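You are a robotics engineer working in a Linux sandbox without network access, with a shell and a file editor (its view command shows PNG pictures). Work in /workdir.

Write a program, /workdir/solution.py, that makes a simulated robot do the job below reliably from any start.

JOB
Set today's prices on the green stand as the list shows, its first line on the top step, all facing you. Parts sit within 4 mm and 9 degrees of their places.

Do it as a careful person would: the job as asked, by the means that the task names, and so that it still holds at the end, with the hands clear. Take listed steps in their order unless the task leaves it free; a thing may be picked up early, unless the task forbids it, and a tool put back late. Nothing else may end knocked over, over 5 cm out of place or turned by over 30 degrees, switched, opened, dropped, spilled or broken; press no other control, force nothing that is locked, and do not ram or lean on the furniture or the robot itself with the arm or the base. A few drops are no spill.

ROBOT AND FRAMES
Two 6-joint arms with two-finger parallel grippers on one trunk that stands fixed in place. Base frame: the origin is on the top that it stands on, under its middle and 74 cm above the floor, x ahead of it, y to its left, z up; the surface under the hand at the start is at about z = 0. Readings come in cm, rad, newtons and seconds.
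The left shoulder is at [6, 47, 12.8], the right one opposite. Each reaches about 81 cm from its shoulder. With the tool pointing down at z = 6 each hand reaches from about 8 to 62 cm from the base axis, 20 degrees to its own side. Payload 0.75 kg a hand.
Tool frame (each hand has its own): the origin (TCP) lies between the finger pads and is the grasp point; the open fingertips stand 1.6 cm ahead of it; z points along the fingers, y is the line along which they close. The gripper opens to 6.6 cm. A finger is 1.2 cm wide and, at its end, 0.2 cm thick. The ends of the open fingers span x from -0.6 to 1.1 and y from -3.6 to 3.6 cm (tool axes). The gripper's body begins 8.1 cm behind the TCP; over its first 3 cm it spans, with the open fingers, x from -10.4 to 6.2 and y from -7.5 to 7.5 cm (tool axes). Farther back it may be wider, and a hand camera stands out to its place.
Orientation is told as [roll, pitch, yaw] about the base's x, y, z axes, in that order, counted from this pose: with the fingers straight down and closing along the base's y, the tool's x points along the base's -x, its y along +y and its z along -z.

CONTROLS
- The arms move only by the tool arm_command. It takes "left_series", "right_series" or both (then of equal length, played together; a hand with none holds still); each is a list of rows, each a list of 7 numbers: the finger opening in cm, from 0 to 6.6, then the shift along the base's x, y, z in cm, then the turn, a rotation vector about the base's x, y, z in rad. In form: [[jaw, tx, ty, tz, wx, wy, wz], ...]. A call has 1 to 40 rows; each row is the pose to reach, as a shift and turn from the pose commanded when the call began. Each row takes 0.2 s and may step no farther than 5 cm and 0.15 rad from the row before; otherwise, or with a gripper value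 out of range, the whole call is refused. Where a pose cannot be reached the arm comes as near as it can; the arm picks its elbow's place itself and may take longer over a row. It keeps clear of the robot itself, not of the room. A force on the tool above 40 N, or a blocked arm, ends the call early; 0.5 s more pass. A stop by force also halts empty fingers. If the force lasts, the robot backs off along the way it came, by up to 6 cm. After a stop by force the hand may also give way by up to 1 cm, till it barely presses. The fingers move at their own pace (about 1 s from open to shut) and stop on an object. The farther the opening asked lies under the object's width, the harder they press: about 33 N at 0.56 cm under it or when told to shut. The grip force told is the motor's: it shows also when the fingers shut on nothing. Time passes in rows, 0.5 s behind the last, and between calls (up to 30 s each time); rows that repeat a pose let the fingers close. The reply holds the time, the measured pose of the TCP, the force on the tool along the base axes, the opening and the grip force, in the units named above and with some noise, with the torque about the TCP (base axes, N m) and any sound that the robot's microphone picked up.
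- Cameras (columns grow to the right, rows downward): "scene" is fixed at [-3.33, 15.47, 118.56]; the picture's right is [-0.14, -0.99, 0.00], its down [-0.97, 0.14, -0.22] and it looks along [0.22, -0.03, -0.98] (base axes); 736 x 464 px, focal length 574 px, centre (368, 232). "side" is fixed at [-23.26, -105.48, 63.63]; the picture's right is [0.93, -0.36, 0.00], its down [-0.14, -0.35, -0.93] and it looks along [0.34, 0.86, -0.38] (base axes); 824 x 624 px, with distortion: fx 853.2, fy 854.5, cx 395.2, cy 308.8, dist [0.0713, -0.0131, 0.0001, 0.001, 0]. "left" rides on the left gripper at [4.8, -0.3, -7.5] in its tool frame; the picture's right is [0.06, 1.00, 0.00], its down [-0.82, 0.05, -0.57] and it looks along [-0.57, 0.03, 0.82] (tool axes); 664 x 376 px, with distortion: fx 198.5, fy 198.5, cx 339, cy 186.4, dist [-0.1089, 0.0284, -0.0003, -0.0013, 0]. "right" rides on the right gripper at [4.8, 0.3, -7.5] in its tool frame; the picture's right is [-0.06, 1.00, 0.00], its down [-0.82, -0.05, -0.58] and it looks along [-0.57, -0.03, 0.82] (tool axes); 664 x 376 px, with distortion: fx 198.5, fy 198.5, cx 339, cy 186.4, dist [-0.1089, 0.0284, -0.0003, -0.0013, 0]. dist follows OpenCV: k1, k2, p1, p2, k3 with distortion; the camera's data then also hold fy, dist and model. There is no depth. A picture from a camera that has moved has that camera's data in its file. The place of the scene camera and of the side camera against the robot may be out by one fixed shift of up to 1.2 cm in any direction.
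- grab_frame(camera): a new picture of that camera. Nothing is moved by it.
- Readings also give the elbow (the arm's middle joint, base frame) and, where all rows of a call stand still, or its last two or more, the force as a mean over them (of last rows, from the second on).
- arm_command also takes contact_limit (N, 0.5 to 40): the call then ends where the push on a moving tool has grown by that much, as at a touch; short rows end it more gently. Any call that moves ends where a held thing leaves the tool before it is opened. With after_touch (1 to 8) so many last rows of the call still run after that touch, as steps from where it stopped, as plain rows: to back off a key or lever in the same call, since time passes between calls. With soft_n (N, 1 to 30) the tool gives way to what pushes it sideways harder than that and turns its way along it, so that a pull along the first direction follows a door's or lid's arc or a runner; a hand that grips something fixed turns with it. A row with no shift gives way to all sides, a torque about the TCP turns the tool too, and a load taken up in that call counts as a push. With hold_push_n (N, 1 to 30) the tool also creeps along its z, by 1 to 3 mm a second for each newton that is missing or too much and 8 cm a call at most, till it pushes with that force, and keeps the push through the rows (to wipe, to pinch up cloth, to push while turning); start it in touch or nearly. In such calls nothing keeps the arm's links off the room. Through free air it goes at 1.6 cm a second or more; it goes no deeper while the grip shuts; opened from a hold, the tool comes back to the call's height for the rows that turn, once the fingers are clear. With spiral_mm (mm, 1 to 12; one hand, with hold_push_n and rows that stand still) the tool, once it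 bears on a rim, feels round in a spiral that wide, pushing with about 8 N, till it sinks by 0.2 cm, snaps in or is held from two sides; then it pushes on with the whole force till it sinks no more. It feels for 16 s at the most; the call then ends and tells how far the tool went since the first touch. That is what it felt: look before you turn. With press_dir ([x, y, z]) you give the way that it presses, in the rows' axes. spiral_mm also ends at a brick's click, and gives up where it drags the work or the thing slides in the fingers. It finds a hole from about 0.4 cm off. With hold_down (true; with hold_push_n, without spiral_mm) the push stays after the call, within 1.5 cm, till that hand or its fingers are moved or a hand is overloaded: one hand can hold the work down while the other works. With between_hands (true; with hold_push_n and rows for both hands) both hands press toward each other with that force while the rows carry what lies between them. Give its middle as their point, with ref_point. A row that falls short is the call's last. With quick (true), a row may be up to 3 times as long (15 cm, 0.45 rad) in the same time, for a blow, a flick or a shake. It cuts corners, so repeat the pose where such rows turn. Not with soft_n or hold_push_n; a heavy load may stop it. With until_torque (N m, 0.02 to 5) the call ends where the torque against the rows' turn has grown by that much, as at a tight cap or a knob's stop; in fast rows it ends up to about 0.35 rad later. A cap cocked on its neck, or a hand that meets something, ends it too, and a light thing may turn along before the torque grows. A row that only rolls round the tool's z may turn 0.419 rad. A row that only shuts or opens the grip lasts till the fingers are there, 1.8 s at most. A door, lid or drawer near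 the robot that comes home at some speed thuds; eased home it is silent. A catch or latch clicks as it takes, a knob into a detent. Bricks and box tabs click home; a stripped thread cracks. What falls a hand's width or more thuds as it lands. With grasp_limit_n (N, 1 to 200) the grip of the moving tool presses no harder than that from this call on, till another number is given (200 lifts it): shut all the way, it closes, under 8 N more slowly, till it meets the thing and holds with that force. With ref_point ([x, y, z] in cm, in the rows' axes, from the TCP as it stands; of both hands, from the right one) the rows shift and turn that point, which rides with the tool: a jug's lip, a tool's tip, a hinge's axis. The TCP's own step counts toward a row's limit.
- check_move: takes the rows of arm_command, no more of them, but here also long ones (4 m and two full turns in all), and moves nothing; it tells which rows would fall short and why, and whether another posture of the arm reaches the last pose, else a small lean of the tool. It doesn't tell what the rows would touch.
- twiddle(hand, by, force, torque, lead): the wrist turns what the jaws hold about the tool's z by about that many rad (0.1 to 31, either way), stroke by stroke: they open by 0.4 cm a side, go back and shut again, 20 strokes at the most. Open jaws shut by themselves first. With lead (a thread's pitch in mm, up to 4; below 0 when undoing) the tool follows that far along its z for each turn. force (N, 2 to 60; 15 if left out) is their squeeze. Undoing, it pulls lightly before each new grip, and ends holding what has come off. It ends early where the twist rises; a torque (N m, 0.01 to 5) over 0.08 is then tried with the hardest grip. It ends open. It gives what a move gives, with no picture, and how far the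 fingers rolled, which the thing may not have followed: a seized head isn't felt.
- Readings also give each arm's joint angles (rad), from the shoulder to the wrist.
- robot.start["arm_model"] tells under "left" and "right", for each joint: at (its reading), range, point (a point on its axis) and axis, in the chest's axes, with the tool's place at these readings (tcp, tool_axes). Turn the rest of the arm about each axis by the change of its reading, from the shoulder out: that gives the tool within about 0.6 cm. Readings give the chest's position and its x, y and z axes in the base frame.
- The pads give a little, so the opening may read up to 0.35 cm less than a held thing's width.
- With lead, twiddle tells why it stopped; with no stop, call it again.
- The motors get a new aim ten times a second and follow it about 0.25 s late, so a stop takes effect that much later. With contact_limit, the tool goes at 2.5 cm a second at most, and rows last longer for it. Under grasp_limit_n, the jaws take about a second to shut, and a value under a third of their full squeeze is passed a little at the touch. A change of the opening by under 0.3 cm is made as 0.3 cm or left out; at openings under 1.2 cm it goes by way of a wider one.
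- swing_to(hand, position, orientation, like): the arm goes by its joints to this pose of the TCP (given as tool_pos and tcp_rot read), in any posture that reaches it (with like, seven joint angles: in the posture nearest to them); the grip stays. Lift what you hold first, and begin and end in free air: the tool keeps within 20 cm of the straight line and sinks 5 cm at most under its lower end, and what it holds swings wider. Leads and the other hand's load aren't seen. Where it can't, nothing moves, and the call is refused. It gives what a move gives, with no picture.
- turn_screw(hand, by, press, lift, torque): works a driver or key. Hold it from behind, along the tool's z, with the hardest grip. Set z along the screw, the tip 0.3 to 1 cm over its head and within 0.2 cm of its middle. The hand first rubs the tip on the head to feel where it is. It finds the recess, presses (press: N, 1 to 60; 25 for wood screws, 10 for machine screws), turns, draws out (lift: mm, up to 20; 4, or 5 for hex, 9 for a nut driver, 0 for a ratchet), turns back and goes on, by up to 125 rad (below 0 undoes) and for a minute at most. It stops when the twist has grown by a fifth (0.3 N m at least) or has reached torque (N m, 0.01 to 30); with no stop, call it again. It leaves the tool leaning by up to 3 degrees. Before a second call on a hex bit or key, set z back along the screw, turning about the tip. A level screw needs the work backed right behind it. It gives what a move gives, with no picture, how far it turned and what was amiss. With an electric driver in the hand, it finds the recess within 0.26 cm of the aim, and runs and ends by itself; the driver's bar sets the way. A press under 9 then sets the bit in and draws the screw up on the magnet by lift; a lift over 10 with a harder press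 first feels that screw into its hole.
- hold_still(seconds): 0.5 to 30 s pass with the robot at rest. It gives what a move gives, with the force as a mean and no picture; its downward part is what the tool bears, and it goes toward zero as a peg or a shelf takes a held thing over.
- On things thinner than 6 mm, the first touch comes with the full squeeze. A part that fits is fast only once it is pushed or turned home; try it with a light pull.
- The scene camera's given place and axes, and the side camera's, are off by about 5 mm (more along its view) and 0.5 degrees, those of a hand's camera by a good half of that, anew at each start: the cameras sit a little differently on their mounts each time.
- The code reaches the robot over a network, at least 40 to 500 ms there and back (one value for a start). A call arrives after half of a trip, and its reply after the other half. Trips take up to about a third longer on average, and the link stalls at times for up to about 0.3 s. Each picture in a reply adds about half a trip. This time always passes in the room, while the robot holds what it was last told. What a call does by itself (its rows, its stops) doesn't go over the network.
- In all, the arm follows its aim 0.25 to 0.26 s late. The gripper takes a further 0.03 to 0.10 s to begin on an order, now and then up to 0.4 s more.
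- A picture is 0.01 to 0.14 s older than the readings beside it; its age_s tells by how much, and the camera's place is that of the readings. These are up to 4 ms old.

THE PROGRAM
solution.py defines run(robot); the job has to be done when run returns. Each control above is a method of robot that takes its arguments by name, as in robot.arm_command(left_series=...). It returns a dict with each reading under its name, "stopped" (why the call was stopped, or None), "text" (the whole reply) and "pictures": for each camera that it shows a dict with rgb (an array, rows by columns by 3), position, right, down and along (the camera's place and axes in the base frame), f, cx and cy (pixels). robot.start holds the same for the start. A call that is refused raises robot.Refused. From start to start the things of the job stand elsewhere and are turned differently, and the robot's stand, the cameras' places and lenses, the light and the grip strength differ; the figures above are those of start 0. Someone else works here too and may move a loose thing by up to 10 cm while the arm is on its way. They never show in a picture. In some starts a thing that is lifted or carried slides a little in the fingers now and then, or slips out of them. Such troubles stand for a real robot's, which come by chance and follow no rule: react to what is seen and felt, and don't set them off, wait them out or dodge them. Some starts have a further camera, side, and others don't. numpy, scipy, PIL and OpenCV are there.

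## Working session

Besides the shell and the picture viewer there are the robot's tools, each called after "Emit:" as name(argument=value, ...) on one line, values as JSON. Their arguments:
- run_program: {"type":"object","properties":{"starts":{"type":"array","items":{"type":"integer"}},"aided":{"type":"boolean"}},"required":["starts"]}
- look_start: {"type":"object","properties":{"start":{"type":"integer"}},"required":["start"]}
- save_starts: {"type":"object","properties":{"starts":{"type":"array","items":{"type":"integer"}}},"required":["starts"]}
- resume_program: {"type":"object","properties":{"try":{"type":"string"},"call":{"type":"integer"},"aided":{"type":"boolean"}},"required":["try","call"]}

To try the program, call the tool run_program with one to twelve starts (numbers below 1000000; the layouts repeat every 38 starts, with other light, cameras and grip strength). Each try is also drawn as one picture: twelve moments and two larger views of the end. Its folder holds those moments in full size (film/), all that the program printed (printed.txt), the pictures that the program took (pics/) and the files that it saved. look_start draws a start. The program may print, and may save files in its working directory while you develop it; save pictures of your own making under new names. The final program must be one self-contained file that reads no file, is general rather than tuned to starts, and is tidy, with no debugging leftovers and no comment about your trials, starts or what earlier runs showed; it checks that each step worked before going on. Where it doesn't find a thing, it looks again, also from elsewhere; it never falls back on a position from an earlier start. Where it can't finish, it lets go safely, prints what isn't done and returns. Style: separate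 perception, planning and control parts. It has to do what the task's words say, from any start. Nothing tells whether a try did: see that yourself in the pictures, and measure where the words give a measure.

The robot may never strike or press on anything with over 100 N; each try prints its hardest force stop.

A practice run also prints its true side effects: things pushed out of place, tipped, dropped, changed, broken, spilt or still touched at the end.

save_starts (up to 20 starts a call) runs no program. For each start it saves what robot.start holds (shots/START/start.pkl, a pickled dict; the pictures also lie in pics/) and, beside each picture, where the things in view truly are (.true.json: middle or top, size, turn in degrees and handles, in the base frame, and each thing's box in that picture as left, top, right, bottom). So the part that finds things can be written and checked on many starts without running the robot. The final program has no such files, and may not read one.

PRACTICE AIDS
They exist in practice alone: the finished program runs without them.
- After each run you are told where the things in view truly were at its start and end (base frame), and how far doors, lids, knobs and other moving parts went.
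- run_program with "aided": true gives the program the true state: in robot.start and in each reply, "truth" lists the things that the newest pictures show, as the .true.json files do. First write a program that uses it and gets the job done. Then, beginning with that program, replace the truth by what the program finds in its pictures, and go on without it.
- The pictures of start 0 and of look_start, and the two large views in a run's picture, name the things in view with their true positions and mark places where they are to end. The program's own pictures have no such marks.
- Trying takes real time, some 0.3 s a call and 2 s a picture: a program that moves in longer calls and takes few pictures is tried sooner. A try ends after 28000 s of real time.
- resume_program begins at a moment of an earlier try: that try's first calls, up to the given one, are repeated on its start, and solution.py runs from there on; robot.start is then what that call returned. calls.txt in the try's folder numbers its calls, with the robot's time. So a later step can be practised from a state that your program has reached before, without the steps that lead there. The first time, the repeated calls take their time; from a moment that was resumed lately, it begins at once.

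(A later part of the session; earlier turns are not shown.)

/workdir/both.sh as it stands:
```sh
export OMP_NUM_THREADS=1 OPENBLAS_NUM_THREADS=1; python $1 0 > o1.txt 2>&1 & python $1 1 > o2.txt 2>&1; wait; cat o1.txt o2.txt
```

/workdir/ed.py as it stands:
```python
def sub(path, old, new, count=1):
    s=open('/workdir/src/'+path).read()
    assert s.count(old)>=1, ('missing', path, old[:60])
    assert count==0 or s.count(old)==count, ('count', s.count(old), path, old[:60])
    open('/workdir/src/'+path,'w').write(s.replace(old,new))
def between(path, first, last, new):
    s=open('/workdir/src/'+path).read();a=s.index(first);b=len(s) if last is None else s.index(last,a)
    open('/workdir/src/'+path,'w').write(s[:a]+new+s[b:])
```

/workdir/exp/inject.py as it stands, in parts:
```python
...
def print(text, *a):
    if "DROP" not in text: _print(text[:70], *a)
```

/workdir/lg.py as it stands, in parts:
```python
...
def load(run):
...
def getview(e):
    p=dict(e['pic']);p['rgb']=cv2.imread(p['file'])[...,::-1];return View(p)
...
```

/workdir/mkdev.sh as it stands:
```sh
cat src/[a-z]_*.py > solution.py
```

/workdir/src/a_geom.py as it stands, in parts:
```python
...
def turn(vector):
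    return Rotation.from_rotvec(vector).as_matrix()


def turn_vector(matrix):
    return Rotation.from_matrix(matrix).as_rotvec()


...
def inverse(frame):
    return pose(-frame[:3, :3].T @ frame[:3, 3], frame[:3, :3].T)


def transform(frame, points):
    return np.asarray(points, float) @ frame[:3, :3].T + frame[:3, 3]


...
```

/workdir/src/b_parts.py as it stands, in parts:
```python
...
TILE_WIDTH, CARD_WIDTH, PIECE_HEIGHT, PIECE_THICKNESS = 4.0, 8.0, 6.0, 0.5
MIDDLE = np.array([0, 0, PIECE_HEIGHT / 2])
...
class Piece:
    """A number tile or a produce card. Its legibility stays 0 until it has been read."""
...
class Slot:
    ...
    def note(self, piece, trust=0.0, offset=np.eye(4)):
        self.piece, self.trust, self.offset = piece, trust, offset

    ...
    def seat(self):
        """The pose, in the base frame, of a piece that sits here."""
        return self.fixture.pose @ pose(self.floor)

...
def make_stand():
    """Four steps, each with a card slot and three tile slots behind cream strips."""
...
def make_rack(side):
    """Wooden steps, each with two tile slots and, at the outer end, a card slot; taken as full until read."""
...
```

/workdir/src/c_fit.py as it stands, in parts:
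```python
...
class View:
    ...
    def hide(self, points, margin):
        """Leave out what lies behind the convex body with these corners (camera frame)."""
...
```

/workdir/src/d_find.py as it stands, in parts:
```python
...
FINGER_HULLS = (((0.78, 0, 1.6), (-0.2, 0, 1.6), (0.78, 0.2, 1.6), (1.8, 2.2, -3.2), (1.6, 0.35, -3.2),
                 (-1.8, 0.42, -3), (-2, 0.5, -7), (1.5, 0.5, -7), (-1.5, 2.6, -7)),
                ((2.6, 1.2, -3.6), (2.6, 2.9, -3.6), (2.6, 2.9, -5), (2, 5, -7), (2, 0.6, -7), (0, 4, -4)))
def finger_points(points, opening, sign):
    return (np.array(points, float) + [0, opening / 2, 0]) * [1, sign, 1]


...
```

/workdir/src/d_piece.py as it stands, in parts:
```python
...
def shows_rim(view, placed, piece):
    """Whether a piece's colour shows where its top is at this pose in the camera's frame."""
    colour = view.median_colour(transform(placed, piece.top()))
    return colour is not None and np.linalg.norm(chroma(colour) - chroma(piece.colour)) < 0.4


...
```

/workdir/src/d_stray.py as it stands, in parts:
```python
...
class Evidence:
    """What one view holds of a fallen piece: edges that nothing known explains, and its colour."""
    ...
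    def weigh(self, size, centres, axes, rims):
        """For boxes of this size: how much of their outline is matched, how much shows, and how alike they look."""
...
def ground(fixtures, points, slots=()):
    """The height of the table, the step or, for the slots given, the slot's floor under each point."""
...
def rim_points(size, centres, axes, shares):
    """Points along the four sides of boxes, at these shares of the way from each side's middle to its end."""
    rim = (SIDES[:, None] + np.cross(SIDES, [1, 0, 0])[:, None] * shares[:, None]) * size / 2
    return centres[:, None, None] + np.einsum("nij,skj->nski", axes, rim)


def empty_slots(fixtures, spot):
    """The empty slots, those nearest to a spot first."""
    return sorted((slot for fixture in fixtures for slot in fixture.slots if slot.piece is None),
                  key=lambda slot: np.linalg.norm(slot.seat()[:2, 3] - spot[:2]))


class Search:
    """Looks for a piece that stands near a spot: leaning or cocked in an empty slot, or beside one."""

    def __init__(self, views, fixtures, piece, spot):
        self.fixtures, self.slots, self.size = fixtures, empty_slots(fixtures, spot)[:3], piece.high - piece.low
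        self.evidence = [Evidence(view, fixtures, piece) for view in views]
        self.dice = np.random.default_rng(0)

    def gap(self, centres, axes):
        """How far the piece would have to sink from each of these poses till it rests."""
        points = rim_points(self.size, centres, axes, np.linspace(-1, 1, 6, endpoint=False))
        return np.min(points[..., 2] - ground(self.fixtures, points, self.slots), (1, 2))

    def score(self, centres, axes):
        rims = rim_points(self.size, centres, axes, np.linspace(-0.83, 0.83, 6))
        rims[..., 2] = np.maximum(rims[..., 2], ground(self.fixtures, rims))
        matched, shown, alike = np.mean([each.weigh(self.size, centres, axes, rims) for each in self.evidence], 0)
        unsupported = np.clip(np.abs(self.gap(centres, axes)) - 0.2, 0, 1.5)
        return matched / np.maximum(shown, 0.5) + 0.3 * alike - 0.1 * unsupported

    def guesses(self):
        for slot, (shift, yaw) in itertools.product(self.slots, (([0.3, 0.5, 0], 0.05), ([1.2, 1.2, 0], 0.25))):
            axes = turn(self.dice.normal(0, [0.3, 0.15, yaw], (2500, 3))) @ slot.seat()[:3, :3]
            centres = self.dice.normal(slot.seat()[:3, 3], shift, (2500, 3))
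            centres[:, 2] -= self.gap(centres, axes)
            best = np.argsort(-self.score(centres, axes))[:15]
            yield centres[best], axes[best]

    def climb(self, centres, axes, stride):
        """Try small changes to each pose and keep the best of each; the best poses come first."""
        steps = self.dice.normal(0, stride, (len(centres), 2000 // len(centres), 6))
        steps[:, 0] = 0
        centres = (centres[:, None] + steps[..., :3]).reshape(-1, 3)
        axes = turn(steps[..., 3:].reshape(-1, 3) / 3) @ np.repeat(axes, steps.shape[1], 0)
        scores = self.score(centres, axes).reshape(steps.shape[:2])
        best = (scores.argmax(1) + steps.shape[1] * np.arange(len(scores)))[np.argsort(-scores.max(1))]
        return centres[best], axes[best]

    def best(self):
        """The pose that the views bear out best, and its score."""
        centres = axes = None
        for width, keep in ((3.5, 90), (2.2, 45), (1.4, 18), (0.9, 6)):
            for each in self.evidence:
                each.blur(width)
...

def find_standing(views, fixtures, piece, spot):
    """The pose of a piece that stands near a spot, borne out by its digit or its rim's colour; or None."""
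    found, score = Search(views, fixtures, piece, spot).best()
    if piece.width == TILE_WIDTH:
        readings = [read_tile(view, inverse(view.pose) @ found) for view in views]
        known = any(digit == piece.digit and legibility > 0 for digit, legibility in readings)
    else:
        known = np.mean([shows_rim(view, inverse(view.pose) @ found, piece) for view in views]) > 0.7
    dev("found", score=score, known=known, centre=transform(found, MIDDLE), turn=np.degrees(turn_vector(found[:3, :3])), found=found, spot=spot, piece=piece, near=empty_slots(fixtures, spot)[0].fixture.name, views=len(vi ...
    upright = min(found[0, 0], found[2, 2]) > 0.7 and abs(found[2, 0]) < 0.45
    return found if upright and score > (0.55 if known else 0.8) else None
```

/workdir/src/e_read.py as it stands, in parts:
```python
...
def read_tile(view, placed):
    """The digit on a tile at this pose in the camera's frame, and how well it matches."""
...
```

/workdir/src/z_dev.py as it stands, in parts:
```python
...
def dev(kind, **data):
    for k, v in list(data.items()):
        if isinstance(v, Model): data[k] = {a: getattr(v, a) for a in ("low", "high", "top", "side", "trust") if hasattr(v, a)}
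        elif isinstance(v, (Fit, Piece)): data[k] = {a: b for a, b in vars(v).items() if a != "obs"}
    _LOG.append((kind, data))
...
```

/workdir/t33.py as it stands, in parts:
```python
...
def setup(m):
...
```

```bash
cd /workdir && cat > /tmp/e1.py <<'EOF'
import sys; sys.path.insert(0,'/workdir')
from ed import *
sub('d_stray.py','''        self.dice = np.random.default_rng(0)
''','''        self.taken = [slot for fixture in fixtures for slot in fixture.slots if slot.piece]
        self.dice = np.random.default_rng(0)
''')
sub('d_stray.py','''        unsupported = np.clip(np.abs(self.gap(centres, axes)) - 0.2, 0, 1.5)
        return matched / np.maximum(shown, 0.5) + 0.3 * alike - 0.1 * unsupported
''','''        return matched / np.maximum(shown, 0.5) + 0.3 * alike - self.doubt(centres, axes)
''')
sub('d_stray.py','''    def score(self, centres, axes):
''','''    def doubt(self, centres, axes):
        """What speaks against these poses: floating, toppling, or standing where another piece is."""
        floating = np.clip(np.abs(self.gap(centres, axes)) - 0.2, 0, 1.5)
        toppling = np.maximum(0.78 - axes[:, 2, 2], 0) + np.maximum(0.92 - axes[:, 0, 0], 0)
        crowding = sum(np.all(np.abs(transform(inverse(slot.seat()), centres)[:, :2])
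                              < [1.5, (slot.width + self.size[1]) / 2 - 0.5], axis=1) for slot in self.taken)
        return 0.1 * floating + 3 * toppling + crowding

    def score(self, centres, axes):
''')
EOF
python /tmp/e1.py && cat devlib.py && cat > t35.py <<'EOF'
from lg import *
import devlib
from t33 import setup
S=[]
for m in pickle.load(open('v/drops.pkl','rb')): S.append((m['key'],m))
for m in pickle.load(open('v/found.pkl','rb')): S.append((m['key'],m))
G={};devlib.dev=lambda k,**d:G.update(d);R={}
def case(m):
    if 'e' in m:
        e=m['e'];FX=[make_stand(),make_rack('left'),make_rack('right')];V=[];W=m['W'];p=e['piece'];pc=Piece(p['width'],p['colour'],p['digit']);spot=e['spot']
        for f in FX:
            f.pose,c=e['fixtures'][f.name]
            for s,x in zip(f.slots,c): s.note(x and Piece(x[0],x[1]),x[2] if x else 0)
        for i,pic,cam,mount,*_ in m['views']:
            v=getview(dict(pic=pic));v.pose=cam;[v.hide(transform(inverse(mount),finger_points(h,3,sg)),2) for sg in(-1,1) for h in FINGER_HULLS];V.append(v)
    else: FX,V,W=setup(m);pc=m['piece'];spot=m['seat'][:3,3]
    return FX,V,W,pc,spot
if __name__=='__main__':
  for n,(key,m) in enumerate(S):
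    if n%2!=int(sys.argv[1]): continue
    FX,V,W,pc,spot=case(m)
    R[key]=Search(V,FX,pc,spot).best()
  pickle.dump(R,open('v/res%s.pkl'%sys.argv[1],'wb'))
EOF
cat > t36.py <<'EOF'
from t35 import *
R={**pickle.load(open('v/res0.pkl','rb')),**pickle.load(open('v/res1.pkl','rb'))};out={'good':[],'bad':[],'lying':[]}
for key,m in S:
    FX,V,W,pc,spot=case(m);found,score=R[key];t=m['t'];Q=W@found;e=transform(Q,MIDDLE)-t['centre'];tilt=np.degrees(np.arccos(Q[2,2]))
    good=np.abs(e).max()<.6
    slot=empty_slots(FX,found[:3,3])[0];off=inverse(slot.seat())@found
    inslot=abs(off[0,3])<0.5 and abs(off[1,0])<0.2 and abs(off[1,3])<2
    if pc.width==4:
        r=[read_tile(v,inverse(v.pose)@found) for v in V];k='%d/%d'%(sum(d==pc.digit and l>0 for d,l in r),sum(d!=pc.digit and l>0 for d,l in r))
    else: k='C'
    k+='r%d/%d'%(sum(shows_rim(v,inverse(v.pose)@found,pc) for v in V),len(V))
    out['good' if good else 'lying' if t['tilt']>45 else 'bad'].append('%.2f%s:%s'%(score,'S'*int(inslot),k)+('' if good or t['tilt']>45 else '('+key[9:]+')'))
for k,v in out.items(): print(k,len(v),' '.join(sorted(v)))
EOF
time sh both.sh t35.py; python t36.py
```

```text
import glob,pickle,json,time,sys,os
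for _f in sorted(glob.glob('/workdir/src/[a-y]_*.py')): exec(compile(open(_f).read(),_f,'exec'))
from mont import mont
np.set_printoptions(precision=2,suppress=True,linewidth=170)
def draw(view,model,fit,s=2,im=None,g=.7):
    if im is None: im=cv2.resize((255*(view.rgb[...,::-1]/255)**g).astype(np.uint8),None,fx=s,fy=s,interpolation=cv2.INTER_CUBIC)
    if len(fit.chosen):
      px,_=model.outline(view,fit.placed,fit.chosen)
      for q,m in zip(px,fit.matched): cv2.circle(im,tuple(np.round((q+.5)*s-.5).astype(int)),1,(255,255,0) if m else (0,0,255),-1)
    return im
def shot(i):
    s=pickle.load(open(f'/workdir/shots/{i}/start.pkl','rb'))
    return s,[t for t in json.load(open(f'/workdir/shots/{i}/pics/000_scene.true.json'))['things'] if t['name']=='tomato card'][0]['centre'][1]-38.5
SHOTS=sorted(int(x) for x in os.listdir('/workdir/shots'))
def dev(*a,**k): pass
good 70 0.58S:0/0r3/4 0.60:0/0r2/4 0.61S:0/0r2/4 0.66S:0/0r4/4 0.66S:1/0r3/4 0.66S:1/0r4/4 0.66S:1/0r4/4 0.67S:1/0r4/4 0.67S:2/0r4/4 0.67S:Cr4/4 0.69S:1/0r3/4 0.69S:1/0r4/4 0.69S:2/0r3/4 0.70S:1/0r4/4 0.70S:1/0r4/4 0.70S:Cr1/4 0.70S:Cr4/4 0.71S:0/0r2/4 0.71S:1/0r3/4 0.71S:1/0r4/4 0.71S:2/0r4/4 0.71S:2/0r4/4 0.71S:2/0r4/4 0.71S:Cr3/4 0.71S:Cr4/4 0.72S:1/0r4/4 0.72S:1/0r4/4 0.73S:0/0r3/4 0.73S:1/0r3/4 0.73S:1/0r4/4 0.73S:1/0r4/4 0.73S:1/0r4/4 0.73S:1/0r4/4 0.73S:1/0r4/4 0.73S:1/0r4/4 0.73S:2/0r4/4 0.73S:3/0r3/4 0.73S:Cr3/4 0.74S:1/0r3/4 0.74S:2/0r3/4 0.74S:2/0r4/4 0.74S:2/0r4/4 0.74S:3/0r3/4 0.74S:Cr3/4 0.74S:Cr3/4 0.75S:1/0r4/4 0.75S:1/0r4/4 0.75S:1/0r4/4 0.75S:2/0r4/4 0.75S:2/0r4/4 0.75S:2/0r4/4 0.75S:Cr4/4 0.76S:1/0r3/4 0.76S:Cr3/4 0.76S:Cr3/4 0.76S:Cr3/4 0.77S:1/0r4/4 0.77S:2/0r3/4 0.77S:2/0r3/4 0.77S:2/0r4/4 0.77S:Cr4/4 0.78S:0/0r3/4 0.78S:1/0r4/4 0.78S:3/0r4/4 0.79S:Cr4/4 0.80S:1/0r4/4 0.80S:3/0r3/4 0.80S:Cr4/4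 0.82S:2/0r4/4 0.84S:2/0r3/4
bad 6 0.59:0/0r0/4(77:1732) 0.68S:0/0r0/4(69:1213) 0.70:0/0r3/4(33:444) 0.73S:Cr2/4(35:734) 0.74:0/0r4/4(37:738) 0.90:2/0r4/4(37:782)
lying 54 0.48:Cr0/4 0.52:0/0r1/4 0.54:0/0r1/4 0.54:0/0r2/4 0.55:0/0r0/4 0.55:0/0r1/4 0.55:0/0r1/4 0.55:0/0r2/4 0.55S:0/0r1/4 0.57:0/0r0/4 0.57S:0/0r0/4 0.58:0/0r0/4 0.58S:0/0r3/4 0.59:0/0r0/4 0.59:Cr0/4 0.59S:0/0r3/4 0.60:0/0r0/4 0.60:0/0r0/4 0.60:0/0r0/4 0.60:0/0r0/4 0.61:0/0r0/4 0.61:0/0r0/4 0.61:0/0r1/4 0.61:Cr2/4 0.62:0/0r0/4 0.62:0/0r0/4 0.62:0/0r2/4 0.62:Cr2/4 0.62S:0/0r3/4 0.63:0/0r0/4 0.63:0/0r0/4 0.63:0/0r3/4 0.63:Cr2/4 0.63:Cr2/4 0.64:0/0r2/4 0.64:Cr2/4 0.64:Cr4/4 0.65:0/0r0/3 0.65:Cr0/4 0.65:Cr2/4 0.65S:0/0r2/4 0.66:0/0r0/4 0.66:0/0r4/4 0.66:0/1r2/4 0.66:Cr3/4 0.66S:0/0r1/4 0.67:0/0r2/4 0.67S:0/0r2/4 0.68:Cr2/4 0.70:0/0r0/4 0.73:0/0r1/4 0.73:0/0r1/4 0.73:0/0r1/4 0.73S:0/0r2/4
real	4m16.160s
user	8m13.030s
sys	0m13.188s
```

```bash
cd /workdir && cat > /tmp/e1.py <<'EOF'
import sys; sys.path.insert(0,'/workdir')
from ed import *
s=open('/workdir/src/d_stray.py').read()
a=s.index('class Search:'); b=s.index('    def climb(')
s=s[:a]+'''class Search:
    """Looks for a piece that has its foot in one of some empty slots: seated, leaning or cocked."""

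    def __init__(self, views, fixtures, piece, slots):
        self.fixtures, self.slots, self.size = fixtures, slots, piece.high - piece.low
        self.evidence = [Evidence(view, fixtures, piece) for view in views]
        self.dice = np.random.default_rng(0)

    def gap(self, centres, axes):
        """How far the piece would have to sink from each of these poses till it rests."""
        points = rim_points(self.size, centres, axes, np.linspace(-1, 1, 6, endpoint=False))
        return np.min(points[..., 2] - ground(self.fixtures, points, self.slots), (1, 2))

    def doubt(self, centres, axes):
        """What speaks against these poses: floating, toppling, or a foot that is in none of the slots."""
        floating = np.clip(np.abs(self.gap(centres, axes)) - 0.2, 0, 1.5)
        toppling = np.maximum(0.78 - axes[:, 2, 2], 0) + np.maximum(0.92 - axes[:, 0, 0], 0)
        feet = np.array([transform(inverse(slot.seat()), centres - axes @ MIDDLE) for slot in self.slots])
        astray = np.maximum(np.abs(feet) - [0.45, 2.0, 2.0], 0).sum(-1).min(0)
        return 0.1 * floating + 3 * toppling + astray

    def score(self, centres, axes):
        rims = rim_points(self.size, centres, axes, np.linspace(-0.83, 0.83, 6))
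        rims[..., 2] = np.maximum(rims[..., 2], ground(self.fixtures, rims))
        matched, shown, alike = np.mean([each.weigh(self.size, centres, axes, rims) for each in self.evidence], 0)
        return matched / np.maximum(shown, 0.5) + 0.3 * alike - self.doubt(centres, axes)

    def guesses(self):
        for slot, (shift, roll) in itertools.product(self.slots, ((0.2, 0.05), (0.8, 0.35))):
            axes = turn(self.dice.normal(0, [roll, 0.15, 0.05], (2500, 3))) @ slot.seat()[:3, :3]
            centres = self.dice.normal(slot.seat()[:3, 3], [0.15, shift, 0], (2500, 3)) + axes @ MIDDLE * [1, 0, 1]
            centres[:, 2] -= self.gap(centres, axes)
            best = np.argsort(-self.score(centres, axes))[:15]
            yield centres[best], axes[best]

'''+s[b:]
a=s.index('def find_standing')
s=s[:a]+'''def find_standing(views, fixtures, piece, spot):
    """The pose of a piece in one of the slots near a spot, borne out by its digit or its rim's colour; or None."""
    found, score = Search(views, fixtures, piece, empty_slots(fixtures, spot)[:3]).best()
    score += 0.1 * np.mean([shows_rim(view, inverse(view.pose) @ found, piece) for view in views])
    if piece.width == TILE_WIDTH:
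        readings = [read_tile(view, inverse(view.pose) @ found) for view in views]
        score += 0.1 * any(digit == piece.digit and legibility > 0 for digit, legibility in readings)
    dev("found", score=score, known=0, centre=transform(found, MIDDLE), turn=np.degrees(turn_vector(found[:3, :3])), found=found, spot=spot, piece=piece, near=empty_slots(fixtures, spot)[0].fixture.name, views=len(views), fixtures={f.name: (f.pose, [s.piece and (s.piece.width, s.piece.colour, s.trust) for s in f.slots]) for f in fixtures})  # DEV
    return found if score > 0.71 else None
'''
open('/workdir/src/d_stray.py','w').write(s)
EOF
python /tmp/e1.py && sed -i 's/Search(V,FX,pc,spot)/Search(V,FX,pc,empty_slots(FX,spot)[:3])/' t35.py && time sh both.sh t35.py; python t36.py
```

```text
good 75 0.57S:0/0r2/4 0.58S:0/0r1/4 0.58S:0/0r1/4 0.61S:0/0r3/4 0.62S:1/0r4/4 0.66S:0/0r4/4 0.66S:1/0r3/4 0.66S:1/0r4/4 0.66S:1/0r4/4 0.67S:1/0r3/4 0.67S:2/0r4/4 0.67S:Cr4/4 0.68S:1/0r4/4 0.70S:1/0r3/4 0.70S:1/0r4/4 0.70S:1/0r4/4 0.70S:2/0r3/4 0.70S:Cr1/4 0.70S:Cr4/4 0.71S:0/0r3/4 0.71S:1/0r4/4 0.71S:2/0r4/4 0.71S:2/0r4/4 0.71S:2/0r4/4 0.71S:2/0r4/4 0.71S:Cr3/4 0.72S:1/0r4/4 0.72S:1/0r4/4 0.72S:1/0r4/4 0.72S:2/0r4/4 0.72S:Cr4/4 0.73S:0/0r3/4 0.73S:1/0r2/4 0.73S:1/0r3/4 0.73S:1/0r4/4 0.73S:1/0r4/4 0.73S:1/0r4/4 0.73S:1/0r4/4 0.73S:1/0r4/4 0.73S:2/0r4/4 0.73S:2/0r4/4 0.73S:3/0r3/4 0.73S:Cr3/4 0.73S:Cr3/4 0.74S:1/0r3/4 0.74S:1/0r4/4 0.74S:2/0r3/4 0.74S:2/0r4/4 0.74S:Cr3/4 0.74S:Cr4/4 0.75S:1/0r4/4 0.75S:1/0r4/4 0.75S:1/0r4/4 0.75S:2/0r4/4 0.75S:3/0r3/4 0.75S:Cr3/4 0.75S:Cr4/4 0.76S:1/0r3/4 0.76S:1/0r4/4 0.76S:2/0r4/4 0.76S:2/0r4/4 0.76S:Cr3/4 0.76S:Cr3/4 0.77S:2/0r3/4 0.78S:1/0r3/4 0.78S:1/0r4/4 0.78S:1/0r4/4 0.78S:2/0r3/4 0.78S:Cr4/4 0.78S:Cr4/4 0.80S:1/0r4/4 0.80S:3/0r3/4 0.80S:Cr4/4 0.82S:2/0r4/4 0.84S:2/0r3/4
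bad 2 0.65S:0/0r2/4(37:782) 0.72S:0/0r0/4(69:1239)
lying 53 0.40S:0/0r3/4 0.42S:0/0r0/4 0.42S:0/0r0/4 0.42S:Cr0/4 0.44S:0/0r1/4 0.45S:0/0r1/4 0.45S:Cr0/4 0.46S:0/0r0/4 0.46S:0/0r0/4 0.46S:0/0r1/4 0.46S:0/0r1/4 0.46S:0/0r3/4 0.46S:Cr0/4 0.47S:0/0r3/4 0.49S:0/0r0/4 0.49S:0/0r0/4 0.50S:0/0r0/4 0.50S:Cr0/4 0.51S:0/0r0/4 0.51S:Cr0/4 0.51S:Cr0/4 0.52S:0/0r0/4 0.52S:Cr0/4 0.52S:Cr0/4 0.53S:0/0r0/4 0.53S:0/0r2/4 0.55:0/0r0/4 0.55S:0/0r0/4 0.55S:0/0r0/4 0.55S:Cr0/4 0.56S:0/0r2/4 0.56S:0/0r3/4 0.56S:0/0r3/4 0.56S:Cr0/4 0.56S:Cr2/4 0.57S:0/0r0/4 0.57S:0/0r1/4 0.58S:0/0r0/4 0.58S:0/0r3/4 0.58S:Cr0/4 0.60S:0/0r0/4 0.61S:0/0r0/3 0.61S:0/0r1/4 0.61S:0/0r2/4 0.62S:0/0r3/4 0.66S:0/0r2/4 0.67S:0/0r1/4 0.68:0/0r1/4 0.68S:0/0r2/4 0.68S:0/0r2/4 0.69S:0/0r1/4 0.71S:0/0r1/4 0.73S:0/0r2/4
real	3m59.886s
user	7m42.263s
sys	0m12.135s
```

```bash
cd /workdir && sh mkdev.sh && python -c "import ast;ast.parse(open('solution.py').read())" && rm -rf src_bak3 && cp -r src src_bak3 && grep -c DROP solution.py
```

```text
0
```

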